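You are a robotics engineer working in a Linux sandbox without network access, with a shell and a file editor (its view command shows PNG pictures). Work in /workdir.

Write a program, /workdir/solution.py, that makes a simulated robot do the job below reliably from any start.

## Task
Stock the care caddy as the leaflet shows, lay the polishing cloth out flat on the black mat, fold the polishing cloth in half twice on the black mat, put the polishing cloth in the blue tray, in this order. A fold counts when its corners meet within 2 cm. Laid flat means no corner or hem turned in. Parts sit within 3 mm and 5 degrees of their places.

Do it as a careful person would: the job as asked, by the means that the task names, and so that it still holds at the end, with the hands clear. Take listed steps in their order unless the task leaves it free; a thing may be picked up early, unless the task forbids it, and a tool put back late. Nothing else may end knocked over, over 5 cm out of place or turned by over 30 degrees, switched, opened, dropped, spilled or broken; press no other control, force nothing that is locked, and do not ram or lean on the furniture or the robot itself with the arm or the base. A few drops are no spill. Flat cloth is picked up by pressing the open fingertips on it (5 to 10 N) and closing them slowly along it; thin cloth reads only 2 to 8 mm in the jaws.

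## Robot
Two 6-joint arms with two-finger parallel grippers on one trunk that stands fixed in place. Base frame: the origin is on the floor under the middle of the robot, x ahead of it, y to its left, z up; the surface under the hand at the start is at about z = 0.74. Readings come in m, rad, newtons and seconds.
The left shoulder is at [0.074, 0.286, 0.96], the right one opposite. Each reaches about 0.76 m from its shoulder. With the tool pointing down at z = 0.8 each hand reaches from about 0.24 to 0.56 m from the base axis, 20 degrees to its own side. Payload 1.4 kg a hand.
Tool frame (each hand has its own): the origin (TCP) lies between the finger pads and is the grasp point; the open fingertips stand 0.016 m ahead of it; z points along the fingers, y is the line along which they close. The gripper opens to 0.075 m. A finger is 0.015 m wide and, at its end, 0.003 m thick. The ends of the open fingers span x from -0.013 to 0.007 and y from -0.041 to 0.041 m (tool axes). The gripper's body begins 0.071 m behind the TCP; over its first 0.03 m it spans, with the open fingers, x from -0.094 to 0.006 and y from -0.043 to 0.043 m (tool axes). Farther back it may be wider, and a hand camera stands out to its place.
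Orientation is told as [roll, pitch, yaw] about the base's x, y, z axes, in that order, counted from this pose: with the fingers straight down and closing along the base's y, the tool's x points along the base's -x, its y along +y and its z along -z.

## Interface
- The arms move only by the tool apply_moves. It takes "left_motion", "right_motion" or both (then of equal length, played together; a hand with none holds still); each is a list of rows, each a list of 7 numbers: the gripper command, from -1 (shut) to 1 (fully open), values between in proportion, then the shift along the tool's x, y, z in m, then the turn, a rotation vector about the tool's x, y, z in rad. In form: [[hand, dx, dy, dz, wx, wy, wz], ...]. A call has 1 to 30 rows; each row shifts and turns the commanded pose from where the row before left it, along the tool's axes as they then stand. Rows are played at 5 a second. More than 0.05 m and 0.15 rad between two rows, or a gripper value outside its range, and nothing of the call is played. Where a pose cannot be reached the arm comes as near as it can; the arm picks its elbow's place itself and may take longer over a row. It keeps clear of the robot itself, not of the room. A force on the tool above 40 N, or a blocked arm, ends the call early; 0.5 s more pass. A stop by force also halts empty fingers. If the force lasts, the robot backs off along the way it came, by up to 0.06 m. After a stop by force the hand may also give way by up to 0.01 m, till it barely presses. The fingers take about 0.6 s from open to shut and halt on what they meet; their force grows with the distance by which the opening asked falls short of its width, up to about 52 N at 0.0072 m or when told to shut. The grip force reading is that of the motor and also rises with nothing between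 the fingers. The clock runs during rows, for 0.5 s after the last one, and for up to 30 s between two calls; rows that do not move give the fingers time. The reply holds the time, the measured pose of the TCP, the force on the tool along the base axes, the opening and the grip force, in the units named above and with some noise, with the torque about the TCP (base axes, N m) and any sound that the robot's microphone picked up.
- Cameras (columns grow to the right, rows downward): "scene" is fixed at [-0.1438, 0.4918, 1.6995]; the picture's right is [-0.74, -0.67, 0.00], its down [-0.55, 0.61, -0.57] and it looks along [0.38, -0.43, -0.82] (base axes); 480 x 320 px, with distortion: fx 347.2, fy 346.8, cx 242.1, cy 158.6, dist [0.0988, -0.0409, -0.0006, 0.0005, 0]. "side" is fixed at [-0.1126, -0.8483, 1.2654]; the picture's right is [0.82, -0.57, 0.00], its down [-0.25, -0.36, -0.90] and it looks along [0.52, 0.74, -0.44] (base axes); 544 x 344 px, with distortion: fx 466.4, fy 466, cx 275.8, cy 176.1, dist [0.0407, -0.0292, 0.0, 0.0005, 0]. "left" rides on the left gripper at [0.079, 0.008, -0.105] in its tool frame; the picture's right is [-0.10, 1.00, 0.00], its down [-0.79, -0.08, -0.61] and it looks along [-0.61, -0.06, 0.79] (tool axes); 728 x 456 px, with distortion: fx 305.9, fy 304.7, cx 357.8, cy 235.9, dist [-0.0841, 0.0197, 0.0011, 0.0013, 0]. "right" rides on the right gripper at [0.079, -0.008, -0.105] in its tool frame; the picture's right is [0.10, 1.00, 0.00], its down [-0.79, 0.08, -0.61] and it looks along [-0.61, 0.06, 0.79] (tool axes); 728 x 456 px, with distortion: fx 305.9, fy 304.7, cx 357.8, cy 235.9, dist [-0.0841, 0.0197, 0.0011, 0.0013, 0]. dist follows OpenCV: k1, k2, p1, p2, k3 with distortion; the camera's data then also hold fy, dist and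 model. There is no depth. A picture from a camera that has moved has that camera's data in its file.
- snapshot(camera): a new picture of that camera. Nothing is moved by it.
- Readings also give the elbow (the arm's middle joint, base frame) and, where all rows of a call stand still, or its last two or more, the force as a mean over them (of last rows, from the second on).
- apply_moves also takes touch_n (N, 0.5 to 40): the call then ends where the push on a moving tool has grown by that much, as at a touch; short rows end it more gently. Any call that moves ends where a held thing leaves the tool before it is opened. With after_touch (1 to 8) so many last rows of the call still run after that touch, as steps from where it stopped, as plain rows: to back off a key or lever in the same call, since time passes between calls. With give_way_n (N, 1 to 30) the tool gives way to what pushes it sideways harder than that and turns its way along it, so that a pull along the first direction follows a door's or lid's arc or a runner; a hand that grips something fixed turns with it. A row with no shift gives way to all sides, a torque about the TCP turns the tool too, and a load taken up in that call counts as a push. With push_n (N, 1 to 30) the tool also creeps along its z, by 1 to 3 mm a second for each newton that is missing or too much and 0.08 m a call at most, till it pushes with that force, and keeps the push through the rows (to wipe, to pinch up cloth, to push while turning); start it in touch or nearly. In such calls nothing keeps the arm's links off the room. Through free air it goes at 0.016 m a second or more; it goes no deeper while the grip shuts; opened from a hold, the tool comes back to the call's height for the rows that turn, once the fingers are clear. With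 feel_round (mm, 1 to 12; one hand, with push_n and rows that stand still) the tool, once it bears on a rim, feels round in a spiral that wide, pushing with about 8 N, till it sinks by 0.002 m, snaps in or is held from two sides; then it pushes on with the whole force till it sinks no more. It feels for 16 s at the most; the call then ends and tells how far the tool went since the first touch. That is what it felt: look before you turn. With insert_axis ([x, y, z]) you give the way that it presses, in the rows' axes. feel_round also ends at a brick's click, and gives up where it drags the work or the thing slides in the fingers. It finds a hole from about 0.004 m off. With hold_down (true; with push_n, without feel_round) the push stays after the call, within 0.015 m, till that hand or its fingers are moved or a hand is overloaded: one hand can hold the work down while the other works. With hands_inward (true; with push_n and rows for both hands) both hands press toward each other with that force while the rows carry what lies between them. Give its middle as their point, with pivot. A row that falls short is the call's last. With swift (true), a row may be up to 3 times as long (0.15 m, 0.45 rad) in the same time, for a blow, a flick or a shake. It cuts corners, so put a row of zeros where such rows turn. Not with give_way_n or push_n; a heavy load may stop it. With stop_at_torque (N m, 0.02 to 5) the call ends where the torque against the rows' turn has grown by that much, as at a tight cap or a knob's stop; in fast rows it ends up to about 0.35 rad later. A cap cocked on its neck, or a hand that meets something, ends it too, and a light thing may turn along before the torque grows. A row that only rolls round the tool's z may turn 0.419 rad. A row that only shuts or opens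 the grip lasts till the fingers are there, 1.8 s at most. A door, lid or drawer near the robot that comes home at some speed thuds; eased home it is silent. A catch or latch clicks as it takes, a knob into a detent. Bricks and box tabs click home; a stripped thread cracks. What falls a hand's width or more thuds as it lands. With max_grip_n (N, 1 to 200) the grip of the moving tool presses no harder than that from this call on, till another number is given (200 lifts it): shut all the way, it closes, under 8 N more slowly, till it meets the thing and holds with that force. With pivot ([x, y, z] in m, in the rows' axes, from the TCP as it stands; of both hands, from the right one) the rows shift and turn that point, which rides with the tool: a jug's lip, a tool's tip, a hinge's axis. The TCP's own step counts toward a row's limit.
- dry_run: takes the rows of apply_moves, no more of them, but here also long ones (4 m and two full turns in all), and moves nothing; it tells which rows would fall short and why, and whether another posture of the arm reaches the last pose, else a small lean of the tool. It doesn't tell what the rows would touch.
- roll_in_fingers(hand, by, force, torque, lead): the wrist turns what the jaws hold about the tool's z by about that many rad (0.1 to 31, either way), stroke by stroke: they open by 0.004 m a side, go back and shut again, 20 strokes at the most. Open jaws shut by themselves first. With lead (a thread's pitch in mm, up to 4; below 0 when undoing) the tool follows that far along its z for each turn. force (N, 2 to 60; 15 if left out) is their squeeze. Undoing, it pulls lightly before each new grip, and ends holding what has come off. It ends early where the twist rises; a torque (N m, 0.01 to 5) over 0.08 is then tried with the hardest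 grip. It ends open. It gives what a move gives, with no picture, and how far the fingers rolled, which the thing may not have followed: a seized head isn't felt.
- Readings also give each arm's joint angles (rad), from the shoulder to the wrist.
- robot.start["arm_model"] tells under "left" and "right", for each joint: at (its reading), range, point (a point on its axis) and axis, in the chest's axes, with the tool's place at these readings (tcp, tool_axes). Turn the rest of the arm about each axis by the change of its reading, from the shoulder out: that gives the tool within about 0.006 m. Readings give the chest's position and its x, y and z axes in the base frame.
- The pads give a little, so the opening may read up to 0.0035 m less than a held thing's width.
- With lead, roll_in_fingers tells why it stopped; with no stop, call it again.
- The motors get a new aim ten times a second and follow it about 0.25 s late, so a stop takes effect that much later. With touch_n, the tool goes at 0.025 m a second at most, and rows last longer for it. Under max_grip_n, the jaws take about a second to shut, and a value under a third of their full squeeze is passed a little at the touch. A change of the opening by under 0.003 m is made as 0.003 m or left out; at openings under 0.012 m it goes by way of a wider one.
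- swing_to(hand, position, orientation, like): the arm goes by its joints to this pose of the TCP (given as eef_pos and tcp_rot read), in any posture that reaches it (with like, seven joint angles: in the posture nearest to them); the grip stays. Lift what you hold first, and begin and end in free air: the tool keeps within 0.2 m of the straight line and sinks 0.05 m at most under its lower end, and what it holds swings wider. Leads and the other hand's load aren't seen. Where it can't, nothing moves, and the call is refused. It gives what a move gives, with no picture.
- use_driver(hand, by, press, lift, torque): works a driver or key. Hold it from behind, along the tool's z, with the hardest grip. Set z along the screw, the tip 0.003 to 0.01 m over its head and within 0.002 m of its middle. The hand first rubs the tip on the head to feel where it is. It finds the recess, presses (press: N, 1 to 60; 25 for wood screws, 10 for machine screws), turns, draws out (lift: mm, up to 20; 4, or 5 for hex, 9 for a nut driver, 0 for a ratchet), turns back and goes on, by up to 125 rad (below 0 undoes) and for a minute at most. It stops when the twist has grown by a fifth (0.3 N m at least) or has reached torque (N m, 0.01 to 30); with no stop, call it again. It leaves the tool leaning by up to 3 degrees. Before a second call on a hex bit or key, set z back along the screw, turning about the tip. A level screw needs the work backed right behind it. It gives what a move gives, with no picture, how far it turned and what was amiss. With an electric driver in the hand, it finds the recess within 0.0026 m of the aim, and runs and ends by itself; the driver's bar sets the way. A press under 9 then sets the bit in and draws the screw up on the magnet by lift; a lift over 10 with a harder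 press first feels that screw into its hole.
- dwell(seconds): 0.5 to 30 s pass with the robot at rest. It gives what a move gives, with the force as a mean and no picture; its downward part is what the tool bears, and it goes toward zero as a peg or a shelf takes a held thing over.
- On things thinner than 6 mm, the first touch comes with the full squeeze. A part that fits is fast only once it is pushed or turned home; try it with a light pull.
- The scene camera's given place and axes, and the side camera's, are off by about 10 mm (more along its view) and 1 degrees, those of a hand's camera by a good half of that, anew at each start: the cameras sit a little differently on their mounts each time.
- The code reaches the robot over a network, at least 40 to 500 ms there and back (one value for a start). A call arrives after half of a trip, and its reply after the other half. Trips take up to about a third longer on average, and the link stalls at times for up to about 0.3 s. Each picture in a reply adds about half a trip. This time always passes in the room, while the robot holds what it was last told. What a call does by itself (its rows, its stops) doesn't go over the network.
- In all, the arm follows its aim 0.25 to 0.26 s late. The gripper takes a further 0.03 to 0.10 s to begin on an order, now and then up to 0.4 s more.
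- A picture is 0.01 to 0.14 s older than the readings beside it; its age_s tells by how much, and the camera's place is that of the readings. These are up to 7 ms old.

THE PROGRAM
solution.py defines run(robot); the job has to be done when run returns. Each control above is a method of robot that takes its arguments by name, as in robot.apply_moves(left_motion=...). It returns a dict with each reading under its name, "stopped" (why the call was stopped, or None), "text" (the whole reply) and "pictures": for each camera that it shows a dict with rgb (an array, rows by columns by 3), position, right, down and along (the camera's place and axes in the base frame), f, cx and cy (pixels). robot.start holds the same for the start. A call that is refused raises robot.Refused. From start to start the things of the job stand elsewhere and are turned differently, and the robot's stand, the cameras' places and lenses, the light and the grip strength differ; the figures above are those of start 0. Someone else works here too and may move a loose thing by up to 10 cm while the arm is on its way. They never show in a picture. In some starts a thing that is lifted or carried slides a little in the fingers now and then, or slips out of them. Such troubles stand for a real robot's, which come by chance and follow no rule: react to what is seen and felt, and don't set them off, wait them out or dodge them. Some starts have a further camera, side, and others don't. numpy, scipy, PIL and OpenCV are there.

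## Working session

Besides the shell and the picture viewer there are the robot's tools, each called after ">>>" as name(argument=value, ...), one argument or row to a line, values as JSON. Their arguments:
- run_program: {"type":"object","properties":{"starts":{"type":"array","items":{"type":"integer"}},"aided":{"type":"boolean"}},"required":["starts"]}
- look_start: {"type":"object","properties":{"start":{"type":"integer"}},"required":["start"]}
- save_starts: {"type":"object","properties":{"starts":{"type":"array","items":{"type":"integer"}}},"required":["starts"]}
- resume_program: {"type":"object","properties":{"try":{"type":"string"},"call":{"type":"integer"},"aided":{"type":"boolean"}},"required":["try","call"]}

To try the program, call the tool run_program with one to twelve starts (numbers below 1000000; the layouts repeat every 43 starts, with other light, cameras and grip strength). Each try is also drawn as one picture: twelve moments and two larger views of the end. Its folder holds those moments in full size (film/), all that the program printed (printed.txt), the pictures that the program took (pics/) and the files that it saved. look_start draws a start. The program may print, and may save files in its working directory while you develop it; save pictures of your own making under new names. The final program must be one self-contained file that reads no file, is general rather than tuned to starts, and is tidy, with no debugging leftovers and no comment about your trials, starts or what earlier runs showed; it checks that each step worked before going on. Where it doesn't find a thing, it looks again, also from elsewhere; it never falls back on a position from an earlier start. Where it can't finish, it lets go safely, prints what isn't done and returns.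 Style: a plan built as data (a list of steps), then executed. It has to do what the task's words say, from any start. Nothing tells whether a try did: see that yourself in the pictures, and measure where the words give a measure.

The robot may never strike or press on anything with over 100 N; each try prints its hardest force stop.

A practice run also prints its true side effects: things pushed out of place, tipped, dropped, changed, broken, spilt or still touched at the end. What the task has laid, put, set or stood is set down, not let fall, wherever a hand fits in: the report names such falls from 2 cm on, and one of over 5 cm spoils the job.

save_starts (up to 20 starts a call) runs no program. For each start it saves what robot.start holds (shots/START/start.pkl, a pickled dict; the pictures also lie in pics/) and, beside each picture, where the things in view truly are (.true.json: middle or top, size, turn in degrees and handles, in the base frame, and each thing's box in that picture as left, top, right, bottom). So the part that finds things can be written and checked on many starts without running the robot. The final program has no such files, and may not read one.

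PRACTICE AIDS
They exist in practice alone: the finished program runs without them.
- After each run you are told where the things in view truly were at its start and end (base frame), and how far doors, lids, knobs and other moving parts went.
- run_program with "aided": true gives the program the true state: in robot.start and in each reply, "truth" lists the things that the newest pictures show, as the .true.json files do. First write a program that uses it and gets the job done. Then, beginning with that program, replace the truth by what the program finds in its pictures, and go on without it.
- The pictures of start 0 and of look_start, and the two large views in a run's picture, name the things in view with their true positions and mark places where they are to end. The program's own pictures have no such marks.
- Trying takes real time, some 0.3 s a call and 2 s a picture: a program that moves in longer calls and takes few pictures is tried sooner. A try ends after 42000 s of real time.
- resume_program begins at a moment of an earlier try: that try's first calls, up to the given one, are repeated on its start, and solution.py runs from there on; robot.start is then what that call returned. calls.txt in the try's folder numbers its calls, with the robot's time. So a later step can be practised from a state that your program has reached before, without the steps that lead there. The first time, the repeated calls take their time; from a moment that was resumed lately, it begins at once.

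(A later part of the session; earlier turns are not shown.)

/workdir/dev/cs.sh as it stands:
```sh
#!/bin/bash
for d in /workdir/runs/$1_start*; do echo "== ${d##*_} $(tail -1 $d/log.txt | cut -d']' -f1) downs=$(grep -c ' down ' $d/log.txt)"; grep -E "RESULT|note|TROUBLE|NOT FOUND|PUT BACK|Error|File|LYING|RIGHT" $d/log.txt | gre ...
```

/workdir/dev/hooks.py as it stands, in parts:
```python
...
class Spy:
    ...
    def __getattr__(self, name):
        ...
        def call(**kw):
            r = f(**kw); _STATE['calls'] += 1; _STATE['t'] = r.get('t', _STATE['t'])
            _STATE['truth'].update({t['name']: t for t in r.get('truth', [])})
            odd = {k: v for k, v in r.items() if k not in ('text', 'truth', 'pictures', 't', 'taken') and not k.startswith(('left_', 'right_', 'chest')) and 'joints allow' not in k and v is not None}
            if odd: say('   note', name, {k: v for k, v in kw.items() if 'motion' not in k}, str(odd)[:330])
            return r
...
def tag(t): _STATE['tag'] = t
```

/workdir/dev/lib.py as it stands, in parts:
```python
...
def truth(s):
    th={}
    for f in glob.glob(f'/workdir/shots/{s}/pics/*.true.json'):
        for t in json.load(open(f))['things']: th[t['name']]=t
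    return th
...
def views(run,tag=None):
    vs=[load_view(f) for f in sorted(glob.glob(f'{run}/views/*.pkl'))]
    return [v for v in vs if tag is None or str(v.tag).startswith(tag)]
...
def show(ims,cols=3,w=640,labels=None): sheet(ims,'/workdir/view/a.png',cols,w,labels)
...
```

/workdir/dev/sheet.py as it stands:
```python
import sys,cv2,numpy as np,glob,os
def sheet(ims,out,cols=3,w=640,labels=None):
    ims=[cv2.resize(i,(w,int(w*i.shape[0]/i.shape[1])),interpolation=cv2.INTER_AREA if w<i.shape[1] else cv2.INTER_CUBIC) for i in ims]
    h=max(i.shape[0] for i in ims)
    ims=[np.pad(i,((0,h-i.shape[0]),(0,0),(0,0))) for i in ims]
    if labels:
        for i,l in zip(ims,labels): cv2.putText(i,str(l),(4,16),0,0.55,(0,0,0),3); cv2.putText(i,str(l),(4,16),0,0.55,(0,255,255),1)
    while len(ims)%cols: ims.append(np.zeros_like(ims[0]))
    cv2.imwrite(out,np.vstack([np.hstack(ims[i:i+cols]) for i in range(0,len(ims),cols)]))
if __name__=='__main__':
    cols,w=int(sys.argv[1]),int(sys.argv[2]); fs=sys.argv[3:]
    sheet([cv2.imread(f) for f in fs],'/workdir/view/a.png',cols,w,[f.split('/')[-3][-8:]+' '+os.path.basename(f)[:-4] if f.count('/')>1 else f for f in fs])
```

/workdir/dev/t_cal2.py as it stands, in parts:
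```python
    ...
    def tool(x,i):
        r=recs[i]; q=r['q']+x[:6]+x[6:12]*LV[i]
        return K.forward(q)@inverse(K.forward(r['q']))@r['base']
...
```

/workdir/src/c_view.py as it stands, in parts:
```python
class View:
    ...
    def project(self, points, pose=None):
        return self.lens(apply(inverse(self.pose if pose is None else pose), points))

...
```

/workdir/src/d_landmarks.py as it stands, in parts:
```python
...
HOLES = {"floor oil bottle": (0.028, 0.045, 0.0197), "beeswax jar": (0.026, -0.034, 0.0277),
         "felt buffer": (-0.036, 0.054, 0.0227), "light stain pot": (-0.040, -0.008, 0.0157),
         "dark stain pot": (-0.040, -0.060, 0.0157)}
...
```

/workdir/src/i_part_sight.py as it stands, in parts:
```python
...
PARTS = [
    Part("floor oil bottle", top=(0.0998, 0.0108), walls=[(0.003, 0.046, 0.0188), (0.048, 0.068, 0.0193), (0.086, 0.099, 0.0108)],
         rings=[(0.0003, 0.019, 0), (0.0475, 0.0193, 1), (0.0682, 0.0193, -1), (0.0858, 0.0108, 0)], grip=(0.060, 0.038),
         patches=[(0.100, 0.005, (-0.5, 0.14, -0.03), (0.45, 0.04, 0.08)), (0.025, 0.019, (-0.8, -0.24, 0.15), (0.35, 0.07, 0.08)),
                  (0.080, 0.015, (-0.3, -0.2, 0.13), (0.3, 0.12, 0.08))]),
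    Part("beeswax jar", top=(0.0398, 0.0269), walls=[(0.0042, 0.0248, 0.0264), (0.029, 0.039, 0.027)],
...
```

>>> run_program(
  starts=[0,4,5,17,28,30,33,60,91,56,83,85],
  aided=true,
)

```text
start 0: the program ran to its end; ended at 184 s after 165 calls; force stops 0; side effects: none; picture: runs/052_start0/film.png
truly, at the start (base frame, m): floor oil bottle middle [0.245, -0.443, 0.79], turned -50.0 degrees; beeswax jar middle [0.261, -0.24, 0.76], turned -5.0 degrees; felt buffer middle [0.305, -0.36, 0.764], turned 150.0 degrees; light stain pot middle [0.306, -0.436, 0.763], turned -168.0 degrees; dark stain pot middle [0.224, -0.334, 0.763], turned -3.0 degrees; polishing cloth middle [0.533, 0.367, 0.763], its own corners [[0.502, 0.348, 0.741], [0.568, 0.28, 0.741], [0.49, 0.31, 0.763], [0.569, 0.472, 0.741]], 20% lying open; black mat top [0.353, 0.03, 0.744], turned -90.0 degrees; tray top [0.276, 0.393, 0.744], turned -92.0 degrees; care caddy middle [0.423, -0.295, 0.753], turned -90.0 degrees; leaflet middle [0.667, -0.212, 0.873], turned -90.0 degrees; blue tray middle [0.276, 0.393, 0.75], turned -92.0 degrees; yellow plug middle [0.33, -0.58, 0.747], turned -90.0 degrees
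truly, at the end (base frame, m): floor oil bottle middle [0.452, -0.251, 0.802], turned -2.0 degrees; beeswax jar middle [0.449, -0.33, 0.772], turned -18.0 degrees; felt buffer middle [0.386, -0.24, 0.776], turned -154.0 degrees; light stain pot middle [0.382, -0.303, 0.775], turned -166.0 degrees; dark stain pot middle [0.383, -0.355, 0.775], turned -46.0 degrees; polishing cloth middle [0.533, 0.367, 0.763], its own corners [[0.502, 0.348, 0.741], [0.568, 0.28, 0.741], [0.49, 0.31, 0.763], [0.569, 0.472, 0.741]], 20% lying open; black mat top [0.353, 0.03, 0.744], turned -90.0 degrees; tray top [0.276, 0.393, 0.744], turned -92.0 degrees; blue tray middle [0.276, 0.393, 0.75], turned -92.0 degrees; shipping label middle [0.323, 0.655, 0.815], turned -90.0 degrees; care caddy middle [0.423, -0.295, 0.753], turned -90.0 degrees; label feeder middle [0.349, 0.655, 0.777], turned -90.0 degrees; leaflet middle [0.667, -0.212, 0.873], turned -90.0 degrees; red tape gun middle [0.357, 0.784, 0.769], turned 2.0 degrees

start 4: the program ran to its end; ended at 242 s after 226 calls; force stops 0; side effects: none; picture: runs/052_start4/film.png
truly, at the start (base frame, m): floor oil bottle middle [0.307, -0.371, 0.79], turned -9.0 degrees; beeswax jar middle [0.217, -0.405, 0.76], turned -30.0 degrees; felt buffer middle [0.242, -0.295, 0.764], turned 134.0 degrees; light stain pot middle [0.311, -0.217, 0.763], turned -86.0 degrees; dark stain pot middle [0.202, -0.18, 0.763], turned -34.0 degrees; polishing cloth middle [0.54, 0.347, 0.757], its own corners [[0.495, 0.348, 0.741], [0.536, 0.25, 0.741], [0.476, 0.334, 0.753], [0.635, 0.452, 0.742]], 24% lying open; black mat top [0.353, 0.03, 0.744], turned -90.0 degrees; tray top [0.282, 0.381, 0.744],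 turned -91.0 degrees; care caddy middle [0.423, -0.295, 0.753], turned -90.0 degrees; blue tray middle [0.282, 0.381, 0.75], turned -91.0 degrees; leaflet middle [0.706, -0.135, 0.873], turned -89.0 degrees
truly, at the end (base frame, m): floor oil bottle middle [0.452, -0.25, 0.802], turned 14.0 degrees; beeswax jar middle [0.449, -0.331, 0.772], turned -34.0 degrees; felt buffer middle [0.387, -0.24, 0.776], turned -155.0 degrees; light stain pot middle [0.382, -0.302, 0.775], turned -123.0 degrees; dark stain pot middle [0.384, -0.355, 0.775], turned -104.0 degrees; polishing cloth middle [0.54, 0.347, 0.757], its own corners [[0.495, 0.348, 0.741], [0.536, 0.25, 0.741], [0.476, 0.334, 0.753], [0.635, 0.452, 0.742]], 24% lying open; black mat top [0.353, 0.03, 0.744], turned -90.0 degrees; tray top [0.282, 0.381, 0.744], turned -91.0 degrees; blue tray middle [0.282, 0.381, 0.75], turned -91.0 degrees; shipping label middle [0.323, 0.655, 0.815], turned -90.0 degrees; care caddy middle [0.423, -0.295, 0.753], turned -90.0 degrees; label feeder middle [0.349, 0.655, 0.777], turned -90.0 degrees; red tape gun middle [0.357, 0.784, 0.769], turned 2.0 degrees; leaflet middle [0.706, -0.135, 0.873], turned -89.0 degrees

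start 5: the program ran to its end; ended at 284 s after 188 calls; force stops 0; side effects: none; picture: runs/052_start5/film.png
truly, at the start (base frame, m): floor oil bottle middle [0.219, -0.456, 0.79], turned -174.0 degrees; beeswax jar middle [0.288, -0.432, 0.76], turned 9.0 degrees; felt buffer middle [0.3, -0.551, 0.764], turned -9.0 degrees; light stain pot middle [0.24, -0.352, 0.763], turned -49.0 degrees; dark stain pot middle [0.279, -0.297, 0.763], turned -172.0 degrees; polishing cloth middle [0.47, 0.301, 0.76], its own corners [[0.431, 0.285, 0.741], [0.487, 0.192, 0.741], [0.421, 0.252, 0.747], [0.538, 0.385, 0.743]], 22% lying open; black mat top [0.353, -0.07, 0.744], turned -90.0 degrees; tray top [0.283, 0.285, 0.744], turned -92.0 degrees; care caddy middle [0.423, -0.395, 0.753], turned -90.0 degrees; blue tray middle [0.283, 0.285, 0.75], turned -92.0 degrees; leaflet middle [0.679, -0.193, 0.873], turned -100.0 degrees
truly, at the end (base frame, m): floor oil bottle middle [0.45, -0.351, 0.802], turned 176.0 degrees; beeswax jar middle [0.45, -0.43, 0.772], turned 47.0 degrees; felt buffer middle [0.388, -0.342, 0.776], turned 29.0 degrees; light stain pot middle [0.383, -0.404, 0.775], turned -22.0 degrees; dark stain pot middle [0.384, -0.455, 0.775], turned 177.0 degrees; polishing cloth middle [0.47, 0.301, 0.76], its own corners [[0.431, 0.285, 0.741], [0.487, 0.192, 0.741], [0.421, 0.252, 0.747], [0.538, 0.385, 0.743]], 22% lying open; black mat top [0.353, -0.07, 0.744], turned -90.0 degrees; tray top [0.283, 0.285, 0.744], turned -92.0 degrees; blue tray middle [0.283, 0.285, 0.75], turned -92.0 degrees; shipping label middle [0.323, 0.555, 0.815], turned -90.0 degrees; care caddy middle [0.423, -0.395, 0.753], turned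 -90.0 degrees; label feeder middle [0.349, 0.555, 0.777], turned -90.0 degrees; leaflet middle [0.679, -0.193, 0.873], turned -100.0 degrees; red tape gun middle [0.357, 0.684, 0.769], turned 2.0 degrees

start 17: the program ran to its end; ended at 206 s after 179 calls; force stops 0; side effects: none; picture: runs/052_start17/film.png
truly, at the start (base frame, m): floor oil bottle middle [0.191, -0.484, 0.79], turned 1.0 degrees; beeswax jar middle [0.285, -0.32, 0.76], turned -64.0 degrees; felt buffer middle [0.339, -0.532, 0.764], turned 134.0 degrees; light stain pot middle [0.254, -0.492, 0.763], turned -174.0 degrees; dark stain pot middle [0.21, -0.35, 0.763], turned 122.0 degrees; polishing cloth middle [0.518, 0.268, 0.762], its own corners [[0.482, 0.276, 0.741], [0.483, 0.174, 0.741], [0.467, 0.266, 0.764], [0.613, 0.344, 0.742]], 20% lying open; black mat top [0.353, -0.07, 0.744], turned -90.0 degrees; tray top [0.288, 0.291, 0.744], turned -84.0 degrees; care caddy middle [0.423, -0.395, 0.753], turned -90.0 degrees; blue tray middle [0.288, 0.291, 0.75], turned -84.0 degrees; yellow plug middle [0.33, -0.68, 0.747], turned -90.0 degrees; leaflet middle [0.678, -0.173, 0.873], turned -103.0 degrees; yellow lead middle [0.231, -0.71, 0.743]; yellow plug middle [0.33, -0.74, 0.747], turned -90.0 degrees; gypsum cube middle [0.423, -0.748, 0.775], turned -90.0 degrees
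truly, at the end (base frame, m): floor oil bottle middle [0.452, -0.351, 0.802], turned 106.0 degrees; beeswax jar middle [0.451, -0.43, 0.772], turned -78.0 degrees; felt buffer middle [0.386, -0.342, 0.776], turned 164.0 degrees; light stain pot middle [0.382, -0.403, 0.775], turned -164.0 degrees; dark stain pot middle [0.282, -0.46, 0.755], turned 173.0 degrees; polishing cloth middle [0.518, 0.268, 0.762], its own corners [[0.482, 0.276, 0.741], [0.483, 0.174, 0.741], [0.467, 0.266, 0.764], [0.613, 0.344, 0.742]], 20% lying open; black mat top [0.353, -0.07, 0.744], turned -90.0 degrees; tray top [0.288, 0.291, 0.744], turned -84.0 degrees; blue tray middle [0.288, 0.291, 0.75], turned -84.0 degrees; shipping label middle [0.323, 0.555, 0.815], turned -90.0 degrees; care caddy middle [0.423, -0.395, 0.753], turned -90.0 degrees; label feeder middle [0.349, 0.555, 0.777], turned -90.0 degrees; leaflet middle [0.678, -0.173, 0.873], turned -103.0 degrees; red tape gun middle [0.357, 0.684, 0.769], turned 2.0 degrees

start 28: the program ran to its end; ended at 200 s after 179 calls; force stops 0; side effects: none; picture: runs/052_start28/film.png
truly, at the start (base frame, m): floor oil bottle middle [0.296, -0.247, 0.79], turned -125.0 degrees; beeswax jar middle [0.21, -0.298, 0.76], turned 75.0 degrees; felt buffer middle [0.291, -0.325, 0.764], turned -120.0 degrees; light stain pot middle [0.224, -0.393, 0.763], turned -91.0 degrees; dark stain pot middle [0.425, -0.43, 0.763], turned -19.0 degrees; polishing cloth middle [0.491, 0.335, 0.769], its own corners [[0.445, 0.32, 0.741], [0.48, 0.221, 0.741], [0.436, 0.291, 0.741], [0.544, 0.376, 0.741]], 20% lying open; black mat top [0.353, 0.03, 0.744], turned -90.0 degrees; tray top [0.29, 0.389, 0.744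], turned -87.0 degrees; care caddy middle [0.423, -0.295, 0.753], turned -90.0 degrees; blue tray middle [0.29, 0.389, 0.75], turned -87.0 degrees; leaflet middle [0.709, -0.174, 0.873], turned -85.0 degrees; yellow plug middle [0.33, -0.58, 0.747], turned -90.0 degrees
truly, at the end (base frame, m): floor oil bottle middle [0.451, -0.251, 0.802], turned -161.0 degrees; beeswax jar middle [0.21, -0.298, 0.76], turned 75.0 degrees; felt buffer middle [0.388, -0.241, 0.776], turned -56.0 degrees; light stain pot middle [0.382, -0.303, 0.775], turned -106.0 degrees; dark stain pot middle [0.383, -0.355, 0.775], turned -53.0 degrees; polishing cloth middle [0.491, 0.335, 0.769], its own corners [[0.445, 0.32, 0.741], [0.48, 0.221, 0.741], [0.436, 0.291, 0.741], [0.544, 0.376, 0.741]], 20% lying open; black mat top [0.353, 0.03, 0.744], turned -90.0 degrees; tray top [0.29, 0.389, 0.744], turned -87.0 degrees; blue tray middle [0.29, 0.389, 0.75], turned -87.0 degrees; shipping label middle [0.323, 0.655, 0.815], turned -90.0 degrees; care caddy middle [0.423, -0.295, 0.753], turned -90.0 degrees; label feeder middle [0.349, 0.655, 0.777], turned -90.0 degrees; red tape gun middle [0.357, 0.784, 0.769], turned 2.0 degrees; leaflet middle [0.709, -0.174, 0.873], turned -85.0 degrees

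start 30: the program ran to its end; ended at 371 s after 263 calls; force stops 0; side effects: none; picture: runs/052_start30/film.png
truly, at the start (base frame, m): floor oil bottle middle [0.304, -0.214, 0.79], turned -55.0 degrees; beeswax jar middle [0.226, -0.223, 0.76], turned -151.0 degrees; felt buffer middle [0.303, -0.372, 0.764], turned -85.0 degrees; light stain pot middle [0.216, -0.138, 0.763], turned 167.0 degrees; dark stain pot middle [0.194, -0.335, 0.763], turned -154.0 degrees; polishing cloth middle [0.502, 0.385, 0.762], its own corners [[0.465, 0.382, 0.741], [0.512, 0.298, 0.741], [0.453, 0.37, 0.744], [0.581, 0.486, 0.741]], 21% lying open; black mat top [0.353, 0.08, 0.744], turned -90.0 degrees; tray top [0.301, 0.409, 0.744], turned -97.0 degrees; care caddy middle [0.423, -0.245, 0.753], turned -90.0 degrees; blue tray middle [0.301, 0.409, 0.75], turned -97.0 degrees
truly, at the end (base frame, m): floor oil bottle middle [0.45, -0.199, 0.802], turned -60.0 degrees; beeswax jar middle [0.45, -0.278, 0.772], turned 159.0 degrees; felt buffer middle [0.388, -0.192, 0.776], turned -39.0 degrees; light stain pot middle [0.382, -0.252, 0.775], turned 85.0 degrees; dark stain pot middle [0.382, -0.304, 0.775], turned 159.0 degrees; polishing cloth middle [0.502, 0.385, 0.762], its own corners [[0.465, 0.382, 0.741], [0.512, 0.298, 0.741], [0.453, 0.37, 0.744], [0.581, 0.486, 0.741]], 21% lying open; black mat top [0.353, 0.08, 0.744], turned -90.0 degrees; tray top [0.301, 0.409, 0.744], turned -97.0 degrees; blue tray middle [0.301, 0.409, 0.75], turned -97.0 degrees; shipping label middle [0.323, 0.705, 0.815], turned -90.0 degrees; care caddy middle [0.423, -0.245, 0.753], turned -90.0 degrees; label feeder middle [0.349, 0.705, 0.777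], turned -90.0 degrees; leaflet middle [0.702, -0.109, 0.873], turned -81.0 degrees; red tape gun middle [0.357, 0.834, 0.769], turned 2.0 degrees

start 33: the program ran to its end; ended at 267 s after 248 calls; force stops 0; side effects: none; picture: runs/052_start33/film.png
truly, at the start (base frame, m): floor oil bottle middle [0.376, -0.426, 0.79], turned -166.0 degrees; beeswax jar middle [0.276, -0.441, 0.76], turned 175.0 degrees; felt buffer middle [0.195, -0.436, 0.764], turned -21.0 degrees; light stain pot middle [0.315, -0.267, 0.763], turned 128.0 degrees; dark stain pot middle [0.219, -0.336, 0.763], turned 97.0 degrees; polishing cloth middle [0.537, 0.375, 0.76], its own corners [[0.484, 0.345, 0.741], [0.537, 0.248, 0.741], [0.473, 0.335, 0.766], [0.591, 0.465, 0.741]], 22% lying open; black mat top [0.353, 0.03, 0.744], turned -90.0 degrees; tray top [0.315, 0.39, 0.744], turned -88.0 degrees; care caddy middle [0.423, -0.295, 0.753], turned -90.0 degrees; leaflet middle [0.662, -0.139, 0.873], turned -91.0 degrees; yellow plug middle [0.33, -0.58, 0.747], turned -90.0 degrees; blue tray middle [0.315, 0.39, 0.75], turned -88.0 degrees
truly, at the end (base frame, m): floor oil bottle middle [0.45, -0.248, 0.802], turned -133.0 degrees; beeswax jar middle [0.447, -0.326, 0.772], turned -171.0 degrees; felt buffer middle [0.237, -0.4, 0.764], turned -31.0 degrees; light stain pot middle [0.382, -0.303, 0.775], turned 76.0 degrees; dark stain pot middle [0.384, -0.354, 0.775], turned 58.0 degrees; polishing cloth middle [0.537, 0.375, 0.76], its own corners [[0.484, 0.345, 0.741], [0.537, 0.248, 0.741], [0.473, 0.335, 0.766], [0.591, 0.465, 0.741]], 22% lying open; black mat top [0.353, 0.03, 0.744], turned -90.0 degrees; tray top [0.315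, 0.39, 0.744], turned -88.0 degrees; blue tray middle [0.315, 0.39, 0.75], turned -88.0 degrees; shipping label middle [0.323, 0.655, 0.815], turned -90.0 degrees; care caddy middle [0.423, -0.294, 0.753], turned -90.0 degrees; label feeder middle [0.349, 0.655, 0.777], turned -90.0 degrees; leaflet middle [0.662, -0.139, 0.873], turned -91.0 degrees; red tape gun middle [0.357, 0.784, 0.769], turned 2.0 degrees

start 60: the program ran to its end; ended at 176 s after 163 calls; force stops 0; side effects: none; picture: runs/052_start60/film.png
truly, at the start (base frame, m): floor oil bottle middle [0.191, -0.484, 0.79], turned 1.0 degrees; beeswax jar middle [0.285, -0.32, 0.76], turned -64.0 degrees; felt buffer middle [0.339, -0.532, 0.764], turned 134.0 degrees; light stain pot middle [0.254, -0.492, 0.763], turned -174.0 degrees; dark stain pot middle [0.21, -0.35, 0.763], turned 122.0 degrees; polishing cloth middle [0.518, 0.268, 0.762], its own corners [[0.482, 0.276, 0.741], [0.483, 0.174, 0.741], [0.467, 0.266, 0.764], [0.613, 0.344, 0.742]], 20% lying open; black mat top [0.353, -0.07, 0.744], turned -90.0 degrees; tray top [0.288, 0.291, 0.744], turned -84.0 degrees; care caddy middle [0.423, -0.395, 0.753], turned -90.0 degrees; blue tray middle [0.288, 0.291, 0.75], turned -84.0 degrees; yellow plug middle [0.33, -0.68, 0.747], turned -90.0 degrees; yellow lead middle [0.231, -0.71, 0.743]; leaflet middle [0.678, -0.173, 0.873], turned -103.0 degrees; yellow plug middle [0.33, -0.74, 0.747], turned -90.0 degrees
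truly, at the end (base frame, m): floor oil bottle middle [0.452, -0.349, 0.802], turned 61.0 degrees; beeswax jar middle [0.451, -0.429, 0.772], turned -76.0 degrees; felt buffer middle [0.386, -0.34, 0.776], turned 166.0 degrees; light stain pot middle [0.384, -0.405, 0.775], turned -161.0 degrees; dark stain pot middle [0.382, -0.454, 0.775], turned 86.0 degrees; polishing cloth middle [0.518, 0.268, 0.762], its own corners [[0.482, 0.276, 0.741], [0.483, 0.174, 0.741], [0.467, 0.266, 0.764], [0.613, 0.344, 0.742]], 20% lying open; black mat top [0.353, -0.07, 0.744], turned -90.0 degrees; tray top [0.288, 0.291, 0.744], turned -84.0 degrees; blue tray middle [0.288, 0.291, 0.75], turned -84.0 degrees; shipping label middle [0.323, 0.555, 0.815], turned -90.0 degrees; care caddy middle [0.423, -0.395, 0.753], turned -90.0 degrees; label feeder middle [0.349, 0.555, 0.777], turned -90.0 degrees; leaflet middle [0.678, -0.173, 0.873], turned -103.0 degrees; red tape gun middle [0.357, 0.684, 0.769], turned 2.0 degrees

start 91: the program ran to its end; ended at 177 s after 153 calls; force stops 0; side effects: none; picture: runs/052_start91/film.png
truly, at the start (base frame, m): floor oil bottle middle [0.219, -0.456, 0.79], turned -174.0 degrees; beeswax jar middle [0.288, -0.432, 0.76], turned 9.0 degrees; felt buffer middle [0.3, -0.551, 0.764], turned -9.0 degrees; light stain pot middle [0.24, -0.352, 0.763], turned -49.0 degrees; dark stain pot middle [0.279, -0.297, 0.763], turned -172.0 degrees; polishing cloth middle [0.47, 0.301, 0.76], its own corners [[0.431, 0.285, 0.741], [0.487, 0.192, 0.741], [0.421, 0.252, 0.747], [0.538, 0.385, 0.743]], 22% lying open; black mat top [0.353, -0.07, 0.744], turned -90.0 degrees; tray top [0.283, 0.285, 0.744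], turned -92.0 degrees; care caddy middle [0.423, -0.395, 0.753], turned -90.0 degrees; blue tray middle [0.283, 0.285, 0.75], turned -92.0 degrees; leaflet middle [0.679, -0.193, 0.873], turned -100.0 degrees
truly, at the end (base frame, m): floor oil bottle middle [0.45, -0.349, 0.802], turned -140.0 degrees; beeswax jar middle [0.447, -0.428, 0.772], turned -9.0 degrees; felt buffer middle [0.386, -0.34, 0.776], turned 29.0 degrees; light stain pot middle [0.382, -0.402, 0.775], turned -20.0 degrees; dark stain pot middle [0.381, -0.454, 0.775], turned 177.0 degrees; polishing cloth middle [0.47, 0.301, 0.76], its own corners [[0.431, 0.285, 0.741], [0.487, 0.192, 0.741], [0.421, 0.252, 0.747], [0.538, 0.385, 0.743]], 22% lying open; black mat top [0.353, -0.07, 0.744], turned -90.0 degrees; tray top [0.283, 0.285, 0.744], turned -92.0 degrees; blue tray middle [0.283, 0.285, 0.75], turned -92.0 degrees; shipping label middle [0.323, 0.555, 0.815], turned -90.0 degrees; care caddy middle [0.423, -0.395, 0.753], turned -90.0 degrees; label feeder middle [0.349, 0.555, 0.777], turned -90.0 degrees; leaflet middle [0.679, -0.193, 0.873], turned -100.0 degrees; red tape gun middle [0.357, 0.684, 0.769], turned 2.0 degrees

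start 56: the program ran to its end; ended at 241 s after 211 calls; force stops 0; side effects: none; picture: runs/052_start56/film.png
truly, at the start (base frame, m): floor oil bottle middle [0.373, -0.299, 0.79], turned 87.0 degrees; beeswax jar middle [0.413, -0.411, 0.76], turned 158.0 degrees; felt buffer middle [0.443, -0.312, 0.764], turned -15.0 degrees; light stain pot middle [0.325, -0.433, 0.763], turned 100.0 degrees; dark stain pot middle [0.359, -0.496, 0.763], turned 97.0 degrees; polishing cloth middle [0.658, 0.355, 0.761], its own corners [[0.626, 0.358, 0.741], [0.642, 0.261, 0.741], [0.606, 0.317, 0.756], [0.75, 0.443, 0.743]], 23% lying open; black mat top [0.503, -0.02, 0.744], turned -90.0 degrees; tray top [0.437, 0.3, 0.744], turned -84.0 degrees; yellow lead middle [0.381, -0.66, 0.743]; yellow plug middle [0.48, -0.63, 0.747], turned -90.0 degrees; yellow plug middle [0.48, -0.69, 0.747], turned -90.0 degrees; blue tray middle [0.437, 0.3, 0.75], turned -84.0 degrees; care caddy middle [0.573, -0.345, 0.753], turned -90.0 degrees; red plug middle [0.48, -0.774, 0.747], turned -90.0 degrees; gypsum cube middle [0.573, -0.698, 0.775], turned -90.0 degrees
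truly, at the end (base frame, m): floor oil bottle middle [0.602, -0.3, 0.802], turned 85.0 degrees; beeswax jar middle [0.596, -0.377, 0.772], turned -137.0 degrees; felt buffer middle [0.536, -0.29, 0.776], turned -15.0 degrees; light stain pot middle [0.534, -0.352, 0.775], turned 74.0 degrees; dark stain pot middle [0.532, -0.406, 0.775], turned 72.0 degrees; polishing cloth middle [0.658, 0.355, 0.761], its own corners [[0.626, 0.358, 0.741], [0.642, 0.261, 0.741], [0.606, 0.317, 0.756], [0.75, 0.443, 0.743]], 23% lying open; black mat top [0.503, -0.02, 0.744], turned -90.0 degrees; tray top [0.437, 0.3, 0.744], turned -84.0 degrees; care caddy middle [0.573, -0.345, 0.753], turned -90.0 degrees; blue tray middle [0.437, 0.3, 0.75], turned -84.0 degrees; shipping label middle [0.473, 0.605, 0.815], turned -90.0 degrees; label feeder middle [0.499, 0.605, 0.777], turned -90.0 degrees; leaflet middle [0.83, -0.2, 0.873], turned -95.0 degrees

start 83: the program ran to its end; ended at 369 s after 341 calls; force stops 0; side effects: none; picture: runs/052_start83/film.png
truly, at the start (base frame, m): floor oil bottle middle [0.297, -0.269, 0.79], turned -60.0 degrees; beeswax jar middle [0.305, -0.391, 0.76], turned 167.0 degrees; felt buffer middle [0.225, -0.321, 0.764], turned 30.0 degrees; light stain pot middle [0.234, -0.25, 0.763], turned 46.0 degrees; dark stain pot middle [0.196, -0.454, 0.763], turned -94.0 degrees; polishing cloth middle [0.526, 0.36, 0.757], its own corners [[0.498, 0.356, 0.741], [0.529, 0.27, 0.741], [0.461, 0.336, 0.758], [0.601, 0.456, 0.745]], 22% lying open; black mat top [0.353, -0.02, 0.744], turned -90.0 degrees; tray top [0.284, 0.345, 0.744], turned -86.0 degrees; care caddy middle [0.423, -0.345, 0.753], turned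 -90.0 degrees; blue tray middle [0.284, 0.345, 0.75], turned -86.0 degrees; leaflet middle [0.661, -0.178, 0.873], turned -93.0 degrees
truly, at the end (base frame, m): floor oil bottle middle [0.451, -0.298, 0.802], turned -68.0 degrees; beeswax jar middle [0.45, -0.378, 0.772], turned 144.0 degrees; felt buffer middle [0.386, -0.289, 0.776], turned 8.0 degrees; light stain pot middle [0.381, -0.352, 0.775], turned 77.0 degrees; dark stain pot middle [0.384, -0.403, 0.775], turned -67.0 degrees; polishing cloth middle [0.526, 0.36, 0.757], its own corners [[0.498, 0.356, 0.741], [0.529, 0.27, 0.741], [0.461, 0.336, 0.758], [0.601, 0.456, 0.745]], 22% lying open; black mat top [0.353, -0.02, 0.744], turned -90.0 degrees; tray top [0.284, 0.345, 0.744], turned -86.0 degrees; blue tray middle [0.284, 0.345, 0.75], turned -86.0 degrees; shipping label middle [0.323, 0.605, 0.815], turned -90.0 degrees; care caddy middle [0.422, -0.343, 0.753], turned -90.0 degrees; label feeder middle [0.349, 0.605, 0.777], turned -90.0 degrees; leaflet middle [0.661, -0.178, 0.873], turned -93.0 degrees; red tape gun middle [0.357, 0.734, 0.769], turned 2.0 degrees

start 85: the program ran to its end; ended at 352 s after 244 calls; force stops 0; side effects: none; picture: runs/052_start85/film.png
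truly, at the start (base frame, m): floor oil bottle middle [0.405, -0.254, 0.79], turned 105.0 degrees; beeswax jar middle [0.309, -0.236, 0.76], turned 166.0 degrees; felt buffer middle [0.3, -0.435, 0.764], turned -96.0 degrees; light stain pot middle [0.379, -0.402, 0.763], turned 77.0 degrees; dark stain pot middle [0.332, -0.315, 0.763], turned 139.0 degrees; polishing cloth middle [0.622, 0.305, 0.761], its own corners [[0.587, 0.285, 0.741], [0.649, 0.206, 0.741], [0.575, 0.253, 0.762], [0.665, 0.412, 0.742]], 20% lying open; black mat top [0.453, -0.02, 0.744], turned -90.0 degrees; tray top [0.398, 0.294, 0.744], turned -87.0 degrees; blue tray middle [0.398, 0.294, 0.75], turned -87.0 degrees; care caddy middle [0.523, -0.345, 0.753], turned -90.0 degrees
truly, at the end (base frame, m): floor oil bottle middle [0.552, -0.299, 0.802], turned 98.0 degrees; beeswax jar middle [0.548, -0.379, 0.772], turned 157.0 degrees; felt buffer middle [0.488, -0.292, 0.776], turned -37.0 degrees; light stain pot middle [0.482, -0.354, 0.775], turned 57.0 degrees; dark stain pot middle [0.481, -0.403, 0.775], turned 82.0 degrees; polishing cloth middle [0.622, 0.305, 0.761], its own corners [[0.587, 0.285, 0.741], [0.649, 0.206, 0.741], [0.575, 0.253, 0.762], [0.665, 0.412, 0.742]], 20% lying open; black mat top [0.453, -0.02, 0.744], turned -90.0 degrees; tray top [0.398, 0.294, 0.744], turned -87.0 degrees; blue tray middle [0.398, 0.294, 0.75], turned -87.0 degrees; care caddy middle [0.523, -0.345, 0.753], turned -90.0 degrees; shipping label middle [0.423, 0.605, 0.815], turned -90.0 degrees; label feeder middle [0.449, 0.605, 0.777], turned -90.0 degrees; leaflet middle [0.799, -0.169, 0.873], turned -94.0 degrees
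```

```bash
cd /workdir; N=190 H=9 dev/cs.sh 052
```

```text
== start0 [161 t178.4 r424 downs=5
[16 t23.3 r56]    note dry_run {} {'every row is in reach': ''}
[17 t23.3 r57]    note dry_run {} {'every row is in reach': ''}
[45 t57.6 r128]    note dry_run {} {'every row is in reach': ''}
[46 t57.6 r129]    note dry_run {} {'every row is in reach': ''}
[49 t60.6 r133]    note dry_run {} {'every row is in reach': ''}
[50 t60.6 r134]    note dry_run {} {'every row is in reach': ''}
[76 t89.9 r191]    note dry_run {} {'every row is in reach': ''}
[77 t89.9 r191]    note dry_run {} {'every row is in reach': ''}
[104 t121.3 r265]    note dry_run {} {'every row is in reach': ''}
== start17 [175 t201.8 r472 downs=5
[16 t22.5 r51]    note dry_run {} {'every row is in reach': ''}
[17 t22.5 r51]    note dry_run {} {'every row is in reach': ''}
[54 t66.8 r148]    note dry_run {} {'every row is in reach': ''}
[55 t66.8 r148]    note dry_run {} {'every row is in reach': ''}
[80 t94.6 r205]    note dry_run {} {'every row is in reach': ''}
[81 t94.6 r205]    note dry_run {} {'every row is in reach': ''}
[110 t126.5 r283]    note dry_run {} {'every row is in reach': ''}
[111 t126.5 r283]    note dry_run {} {'every row is in reach': ''}
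[141 t157.6 r365]    note dry_run {} {'every row is in reach': ''}
== start28 [175 t194.6 r469 downs=7
[20 t29.7 r64]    note dry_run {} {'every row is in reach': ''}
[21 t29.7 r64]    note dry_run {} {'every row is in reach': ''}
[47 t59.2 r130] TROUBLE there is no clear way to carry the beeswax jar
[55 t69.4 r145]    note dry_run {} {'every row is in reach': ''}
[56 t69.4 r146]    note dry_run {} {'every row is in reach': ''}
[98 t116.3 r243]    note dry_run {} {'every row is in reach': ''}
[99 t116.3 r243]    note dry_run {} {'every row is in reach': ''}
[152 t170.3 r397]    note dry_run {} {'every row is in reach': ''}
[153 t170.3 r398]    note dry_run {} {'every row is in reach': ''}
== start30 [259 t362.7 r907 downs=14
[16 t29.6 r54]    note dry_run {} {'every row is in reach': ''}
[17 t29.6 r55]    note dry_run {} {'every row is in reach': ''}
[44 t71.5 r135]    note dry_run {} {'every row is in reach': ''}
[45 t71.5 r136]    note dry_run {} {'every row is in reach': ''}
[73 t113.5 r215]    note dry_run {} {'every row is in reach': ''}
[74 t113.5 r216]    note dry_run {} {'every row is in reach': ''}
[154 t218.6 r502]    note dry_run {} {'every row is in reach': ''}
[155 t218.6 r503]    note dry_run {} {'every row is in reach': ''}
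[226 t317.8 r797]    note dry_run {} {'every row is in reach': ''}
== start33 [244 t261.9 r722 downs=11
[16 t23.2 r52]    note dry_run {} {'every row is in reach': ''}
[17 t23.2 r53]    note dry_run {} {'every row is in reach': ''}
[52 t58.2 r129]    note dry_run {} {'every row is in reach': ''}
[53 t58.2 r129]    note dry_run {} {'every row is in reach': ''}
[79 t87.7 r184]    note dry_run {} {'right hand would fall short': "row 2, 3 (row 2: the arm would meet the robot's body; short by 0.015 m and 0.14 rad; no clear posture reaches the last pos
[80 t87.7 r185]    note dry_run {} {'every row is in reach': ''}
[81 t87.7 r185]    note dry_run {} {'every row is in reach': ''}
[86 t93.7 r195]    note dry_run {} {'right hand would fall short': "row 2, 3 (row 2: the arm would meet the robot's body; short by 0.013 m and 0.122 rad; no clear posture reaches the last po
[87 t93.7 r195]    note dry_run {} {'every row is in reach': ''}
== start4 [222 t235.8 r639 downs=12
[16 t23.0 r49]    note dry_run {} {'every row is in reach': ''}
[17 t23.0 r50]    note dry_run {} {'every row is in reach': ''}
[42 t52.5 r111]    note dry_run {} {'every row is in reach': ''}
[43 t52.5 r111]    note dry_run {} {'every row is in reach': ''}
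[51 t67.1 r134]    note apply_moves {} {'stopped': 'stopped in row 17 (right hand): the held thing left the tool; the commanded pose is now the measured one', 'stopped in row 17 (right hand)
[53 t70.2 r137]    note apply_moves {} {'right hand out of reach, approached as far as the arm can': 'row 4 (row 4: joint 4 at its end (1 is at the shoulder); short by 0.006 m and 0.017 rad)
[54 t70.2 r139]   RESULT beeswax jar False True [ 0. -2.] [0.752, 0.792] 0
[58 t74.0 r146]    note dry_run {} {'every row is in reach': ''}
[59 t74.0 r146]    note dry_run {} {'every row is in reach': ''}
== start5 [184 t276.3 r639 downs=7
[16 t28.6 r50]    note dry_run {} {'every row is in reach': ''}
[17 t28.6 r51]    note dry_run {} {'every row is in reach': ''}
[44 t72.5 r133]    note dry_run {} {'every row is in reach': ''}
[45 t72.5 r134]    note dry_run {} {'every row is in reach': ''}
[57 t91.7 r161]    note dry_run {} {'every row is in reach': ''}
[58 t91.7 r161]    note dry_run {} {'every row is in reach': ''}
[93 t143.9 r282]    note dry_run {} {'every row is in reach': ''}
[94 t143.9 r283]    note dry_run {} {'every row is in reach': ''}
[120 t184.3 r383]    note dry_run {} {'every row is in reach': ''}
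== start56 [207 t235.4 r587 downs=10
[18 t25.9 r47]    note dry_run {} {'every row is in reach': ''}
[19 t25.9 r47]    note dry_run {} {'every row is in reach': ''}
[47 t67.2 r132]    note dry_run {} {'every row is in reach': ''}
[48 t67.2 r132]    note dry_run {} {'every row is in reach': ''}
[90 t112.9 r237]   RESULT beeswax jar True True [-3.  2.] [0.752, 0.792] 0
[96 t120.1 r252]    note dry_run {} {'every row is in reach': ''}
[97 t120.1 r252]    note dry_run {} {'every row is in reach': ''}
[135 t160.7 r366]    note dry_run {} {'every row is in reach': ''}
[136 t160.7 r367]    note dry_run {} {'every row is in reach': ''}
== start60 [159 t170.3 r405 downs=6
[16 t21.9 r44]    note dry_run {} {'every row is in reach': ''}
[17 t21.9 r44]    note dry_run {} {'every row is in reach': ''}
[42 t51.3 r103]    note dry_run {} {'every row is in reach': ''}
[43 t51.3 r104]    note dry_run {} {'every row is in reach': ''}
[69 t78.8 r157]    note dry_run {} {'every row is in reach': ''}
[70 t78.8 r157]    note dry_run {} {'every row is in reach': ''}
[95 t107.0 r221]    note dry_run {} {'every row is in reach': ''}
[96 t107.0 r221]    note dry_run {} {'every row is in reach': ''}
[134 t145.8 r333]    note dry_run {} {'every row is in reach': ''}
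== start83 [337 t363.1 r1035 downs=18
[16 t21.9 r43]    note dry_run {} {'every row is in reach': ''}
[17 t21.9 r43]    note dry_run {} {'every row is in reach': ''}
[43 t50.8 r104]    note dry_run {} {'every row is in reach': ''}
[44 t50.8 r104]    note dry_run {} {'every row is in reach': ''}
[72 t80.3 r159]    note dry_run {} {'every row is in reach': ''}
[73 t80.3 r159]    note dry_run {} {'every row is in reach': ''}
[76 t83.0 r164]    note dry_run {} {'every row is in reach': ''}
[77 t83.0 r165]    note dry_run {} {'every row is in reach': ''}
[151 t159.2 r406] PUT BACK
== start85 [240 t343.5 r845 downs=12
[16 t28.7 r56]    note dry_run {} {'every row is in reach': ''}
[17 t28.7 r57]    note dry_run {} {'every row is in reach': ''}
[25 t45.1 r79]    note apply_moves {} {'stopped': 'stopped in row 6 (right hand): the held thing left the tool; the commanded pose is now the measured one', 'stopped in row 6 (right hand)': 
[28 t48.7 r86]   RESULT floor oil bottle False False [-143.   47.] [0.74, 0.84] 0
[31 t51.9 r93]    note dry_run {} {'every row is in reach': ''}
[32 t51.9 r93]    note dry_run {} {'every row is in reach': ''}
[77 t115.0 r229]    note dry_run {} {'every row is in reach': ''}
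[78 t115.0 r230]    note dry_run {} {'every row is in reach': ''}
[139 t199.1 r447]    note dry_run {} {'every row is in reach': ''}
== start91 [149 t171.0 r375 downs=5
[16 t23.4 r45]    note dry_run {} {'every row is in reach': ''}
[17 t23.4 r45]    note dry_run {} {'every row is in reach': ''}
[44 t55.7 r109]    note dry_run {} {'every row is in reach': ''}
[45 t55.7 r109]    note dry_run {} {'every row is in reach': ''}
[71 t84.5 r161]    note dry_run {} {'every row is in reach': ''}
[72 t84.5 r161]    note dry_run {} {'every row is in reach': ''}
[98 t115.3 r229]    note dry_run {} {'every row is in reach': ''}
[99 t115.3 r229]    note dry_run {} {'every row is in reach': ''}
[126 t145.5 r306]    note dry_run {} {'every row is in reach': ''}
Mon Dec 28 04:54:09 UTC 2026
```

```bash
cd /workdir; sed -i "s/if odd: say(/if odd and name != 'dry_run': say(/" dev/hooks.py; sed -i 's/| cut -c1-${N:-200}/| grep -v dry_run | cut -c1-${N:-200}/' dev/cs.sh; N=130 H=7 dev/cs.sh 052; for s in 30 83; do echo == $s; grep -E " down |fetch|at 0.0005|at -0.0|RESULT" runs/052_start$s/log.txt | cut -d']' -f2- | cut -c1-110 | sed -n '11,36p'; done
```

```text
== start0 [161 t178.4 r424 downs=5
== start17 [175 t201.8 r472 downs=5
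[152 t171.0 r395]    note apply_moves {} {'stopped': 'stopped in row 11 (right hand): the held thing left the tool; the commanded 
[155 t173.8 r404]   RESULT dark stain pot False False [-101.   -5.] [0.734, 0.776] 89
[175 t201.8 r472] NOT FOUND {'name': 'dark stain pot', 'centre': [0.282, -0.46, 0.755], 'size': [0.03, 0.03, 0.047], 'yaw': 173.0,
[175 t201.8 r472] TROUBLE the dark stain pot could not be put in its hole
== start28 [175 t194.6 r469 downs=7
[47 t59.2 r130] TROUBLE there is no clear way to carry the beeswax jar
== start30 [259 t362.7 r907 downs=14
== start33 [244 t261.9 r722 downs=11
[182 t195.0 r524] PUT BACK
[187 t205.4 r557]   RESULT felt buffer False True [-171. -209.] [0.785, 0.836] 3
== start4 [222 t235.8 r639 downs=12
[51 t67.1 r134]    note apply_moves {} {'stopped': 'stopped in row 17 (right hand): the held thing left the tool; the commanded po
[53 t70.2 r137]    note apply_moves {} {'right hand out of reach, approached as far as the arm can': 'row 4 (row 4: joint 4 at its
[54 t70.2 r139]   RESULT beeswax jar False True [ 0. -2.] [0.752, 0.792] 0
== start5 [184 t276.3 r639 downs=7
== start56 [207 t235.4 r587 downs=10
[90 t112.9 r237]   RESULT beeswax jar True True [-3.  2.] [0.752, 0.792] 0
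== start60 [159 t170.3 r405 downs=6
== start83 [337 t363.1 r1035 downs=18
[151 t159.2 r406] PUT BACK
[156 t169.2 r435]   RESULT felt buffer False False [-158.  -90.] [0.74, 0.788] 0
[236 t258.8 r745] PUT BACK
[241 t268.0 r777]   RESULT felt buffer False False [-119.  -96.] [0.766, 0.818] 3
== start85 [240 t343.5 r845 downs=12
[25 t45.1 r79]    note apply_moves {} {'stopped': 'stopped in row 6 (right hand): the held thing left the tool; the commanded pose
[28 t48.7 r86]   RESULT floor oil bottle False False [-143.   47.] [0.74, 0.84] 0
== start91 [149 t171.0 r375 downs=5
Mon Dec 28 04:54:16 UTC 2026
== 30
   down [  1.018   0.589 -13.103]
   RESULT beeswax jar True True [1. 1.] [0.752, 0.792] 0
   fetch [array([  0.315,  -0.378,   0.769, -46.389,  24.   ]), array([ 0.395, -0.193,  0.811,  2.937, 24.   ]
     at 0.0005 [-1.951 -0.073  0.239] [ 1.2  1.3 -0.1]
     at -0.008 [ 1.852 -0.559 -2.618] [-0.3 -0.8  4.2]
   down [-5.07   0.519 -1.81 ]
     at 0.0005 [1.387 0.603 1.067] [-0.6 -1.6  0.4]
     at -0.008 [ 4.636  1.436 -1.429] [-3.1  0.2  9.5]
   down [ 5.12   0.326 -0.768]
     at 0.0005 [ 1.86   1.092 -0.089] [-1.1 -0.6 -0.3]
     at -0.008 [ 7.182  1.124 -1.423] [-3.3 -0.3 10.7]
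   down [ 7.106  1.021 -1.141]
     at 0.0005 [-0.06   0.557  1.303] [-1.2 -0.5 -0.9]
     at -0.008 [ 3.521  1.608 -1.335] [-0.3 -0.6  3.5]
   down [ 3.302  0.764 -0.885]
     at 0.0005 [ 0.409  1.739 -0.02 ] [-1.   0.6 -0.5]
     at -0.008 [ 1.463  1.387 -0.878] [-6.  -0.7 13. ]
   down [ 1.362  1.126 -0.502]
     at 0.0005 [-1.418 -1.537 -0.771] [-0.3  0.7  1.2]
     at -0.008 [-0.323 -1.557 -9.655] [-0.4  0.   0.2]
     at -0.018000000000000002 [  0.489  -0.483 -14.413] [-2.6 -0.5  7. ]
   down [  1.719  -0.568 -14.216]
   RESULT felt buffer True True [ 1. -1.] [0.752, 0.8] 0
   fetch [array([ 0.219, -0.139,  0.766, 44.723, -8.   ]), array([  0.384,  -0.252,   0.808, -37.165,  -8.   ]
     at 0.0005 [-0.437 -0.374  0.762] [ 0.9 -0.1 -1. ]
     at -0.008 [ 0.062  0.353 -6.348] [-1.3 -0.1 -0.4]
== 83
   down [  1.501   0.132 -13.827]
   RESULT beeswax jar True True [ 2. -0.] [0.752, 0.792] 0
   fetch [array([  0.216,  -0.372,   0.769, -24.595, -16.   ]), array([  0.391,  -0.299,   0.811, 106.239, -16
     at 0.0005 [ 3.026 -2.294  6.156] [0.9 0.6 4.1]
     at -0.008 [ 3.1   -4.16   3.991] [-0.5 -1.3  7. ]
   down [ 3.907 -5.48   5.479]
     at 0.0005 [1.297 0.353 3.777] [0.2 1.2 4.8]
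     at -0.008 [ 2.531 -2.611  1.251] [0.  0.  6.1]
   down [ 3.133 -4.842  2.622]
     at 0.0005 [3.039 2.013 4.878] [1.8 1.7 3.8]
     at -0.008 [ 4.288 -1.621  2.316] [ 0.4 -0.4  7.4]
   down [ 2.941  0.409 -0.501]
     at 0.0005 [ 1.461 -1.782  0.691] [ 0.   0.3 -0.3]
     at -0.008 [ 2.828 -1.989 -0.508] [-1.   0.5  5.1]
   down [ 3.094 -3.835  0.414]
     at 0.0005 [1.555 0.317 1.662] [1.  0.6 1.2]
     at -0.008 [ 2.507 -1.732 -0.02 ] [ 0.1 -0.4  4.8]
   down [ 2.856 -1.152  0.658]
     at 0.0005 [1.118 1.138 1.643] [-0.1 -0.4  0.5]
     at -0.008 [ 3.872 -3.168  0.422] [0.1 1.  5.1]
   down [ 4.068 -1.288  1.274]
   RESULT felt buffer False False [-158.  -90.] [0.74, 0.788] 0
   fetch [array([  0.228,  -0.384,   0.769, -10.848, -16.   ]), array([  0.391,  -0.299,   0.811, 106.239, -16
     at 0.0005 [ 0.508 -0.207  0.173] [-0.4  0.6  0.4]
     at -0.008 [ 0.573  0.961 -7.388] [ 0.  -0.1 -0.5]
     at -0.018000000000000002 [  1.525  -0.047 -10.583] [-0.9  1.   4.6]
```

```bash
cd /workdir; cat > dev/sv.py <<'E'
"""sv.py run:from:to ... : crops round the tool"""
from lib import *
ims=[];labs=[]
for a in sys.argv[1:]:
    r,lo,hi=a.split(':')
    for v in views('runs/'+r):
        if int(lo)<=int(v.name.split('_')[0])<=int(hi) and str(v.tag).startswith(os.environ.get('T','')):
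            p=v.project(v.tool[:3,3]); x0=int(p[0]-150); y0=max(0,int(p[1]-150))
            t=min((v.truth[q.name] for q in PARTS if q.name in v.truth), key=lambda t: np.linalg.norm(np.array(t['centre'])-v.tool[:3,3])); off=(np.array(t['centre'])-v.truth['care caddy']['centre'])[:2]-HOLES[t['name']][:2]
            im=v.rgb[...,::-1] if os.environ.get('F') else v.rgb[y0:y0+280,x0:x0+300,::-1]
            ims.append(im[::-1,::-1].copy()); labs.append(f"{v.name[:3]} {v.tag[:6]} {(off*1000).round().astype(int).tolist()} z{t['foot_top_z'][0]} t{t['tilt']}")
show(ims,int(os.environ.get('C',6)),int(os.environ.get('W',310)),labs)
E
./py dev/sv.py 052_start30:80:125 052_start83:84:122 052_start83:170:198; grep -E "held|caddy| down" runs/052_start83/log.txt | sed -n '17,40p' | cut -c1-60 | tr '\n' ' '
```

```text
[91 t100.9 r198]   held 0.46 3 [91 t100.9 r199]   caddy 0.93 [94 t104.7 r209]   held 0.64 1 [94 t104.7 r210]   caddy 0.95 [100 t109.3 r225]   held 0.0 0 [100 t109.3 r226]   caddy 0.92 [100 t109.3 r226]   down [ 3.907 -5.48   5.479] [104 t113.9 r241]   held 0.0 0 [104 t113.9 r241]   caddy 0.96 [110 t119.8 r265]   held 0.0 0 [110 t119.8 r265]   caddy 0.94 [110 t119.8 r265]   down [ 3.133 -4.842  2.622] [114 t124.0 r279]   held 0.53 3 [114 t124.0 r279]   caddy 0.91 [120 t129.9 r300]   held 0.71 1 [120 t129.9 r300]   caddy 0.89 [120 t129.9 r300]   down [ 2.941  0.409 -0.501] [124 t132.8 r312]   held 0.81 1 [124 t132.8 r312]   caddy 0.93 [130 t138.3 r331]   held 0.0 0 [130 t138.3 r332]   caddy 0.93 [130 t138.3 r332]   down [ 3.094 -3.835  0.414] [134 t142.3 r345]   held 0.0 0 [134 t142.3 r345]   caddy 0.89 
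```

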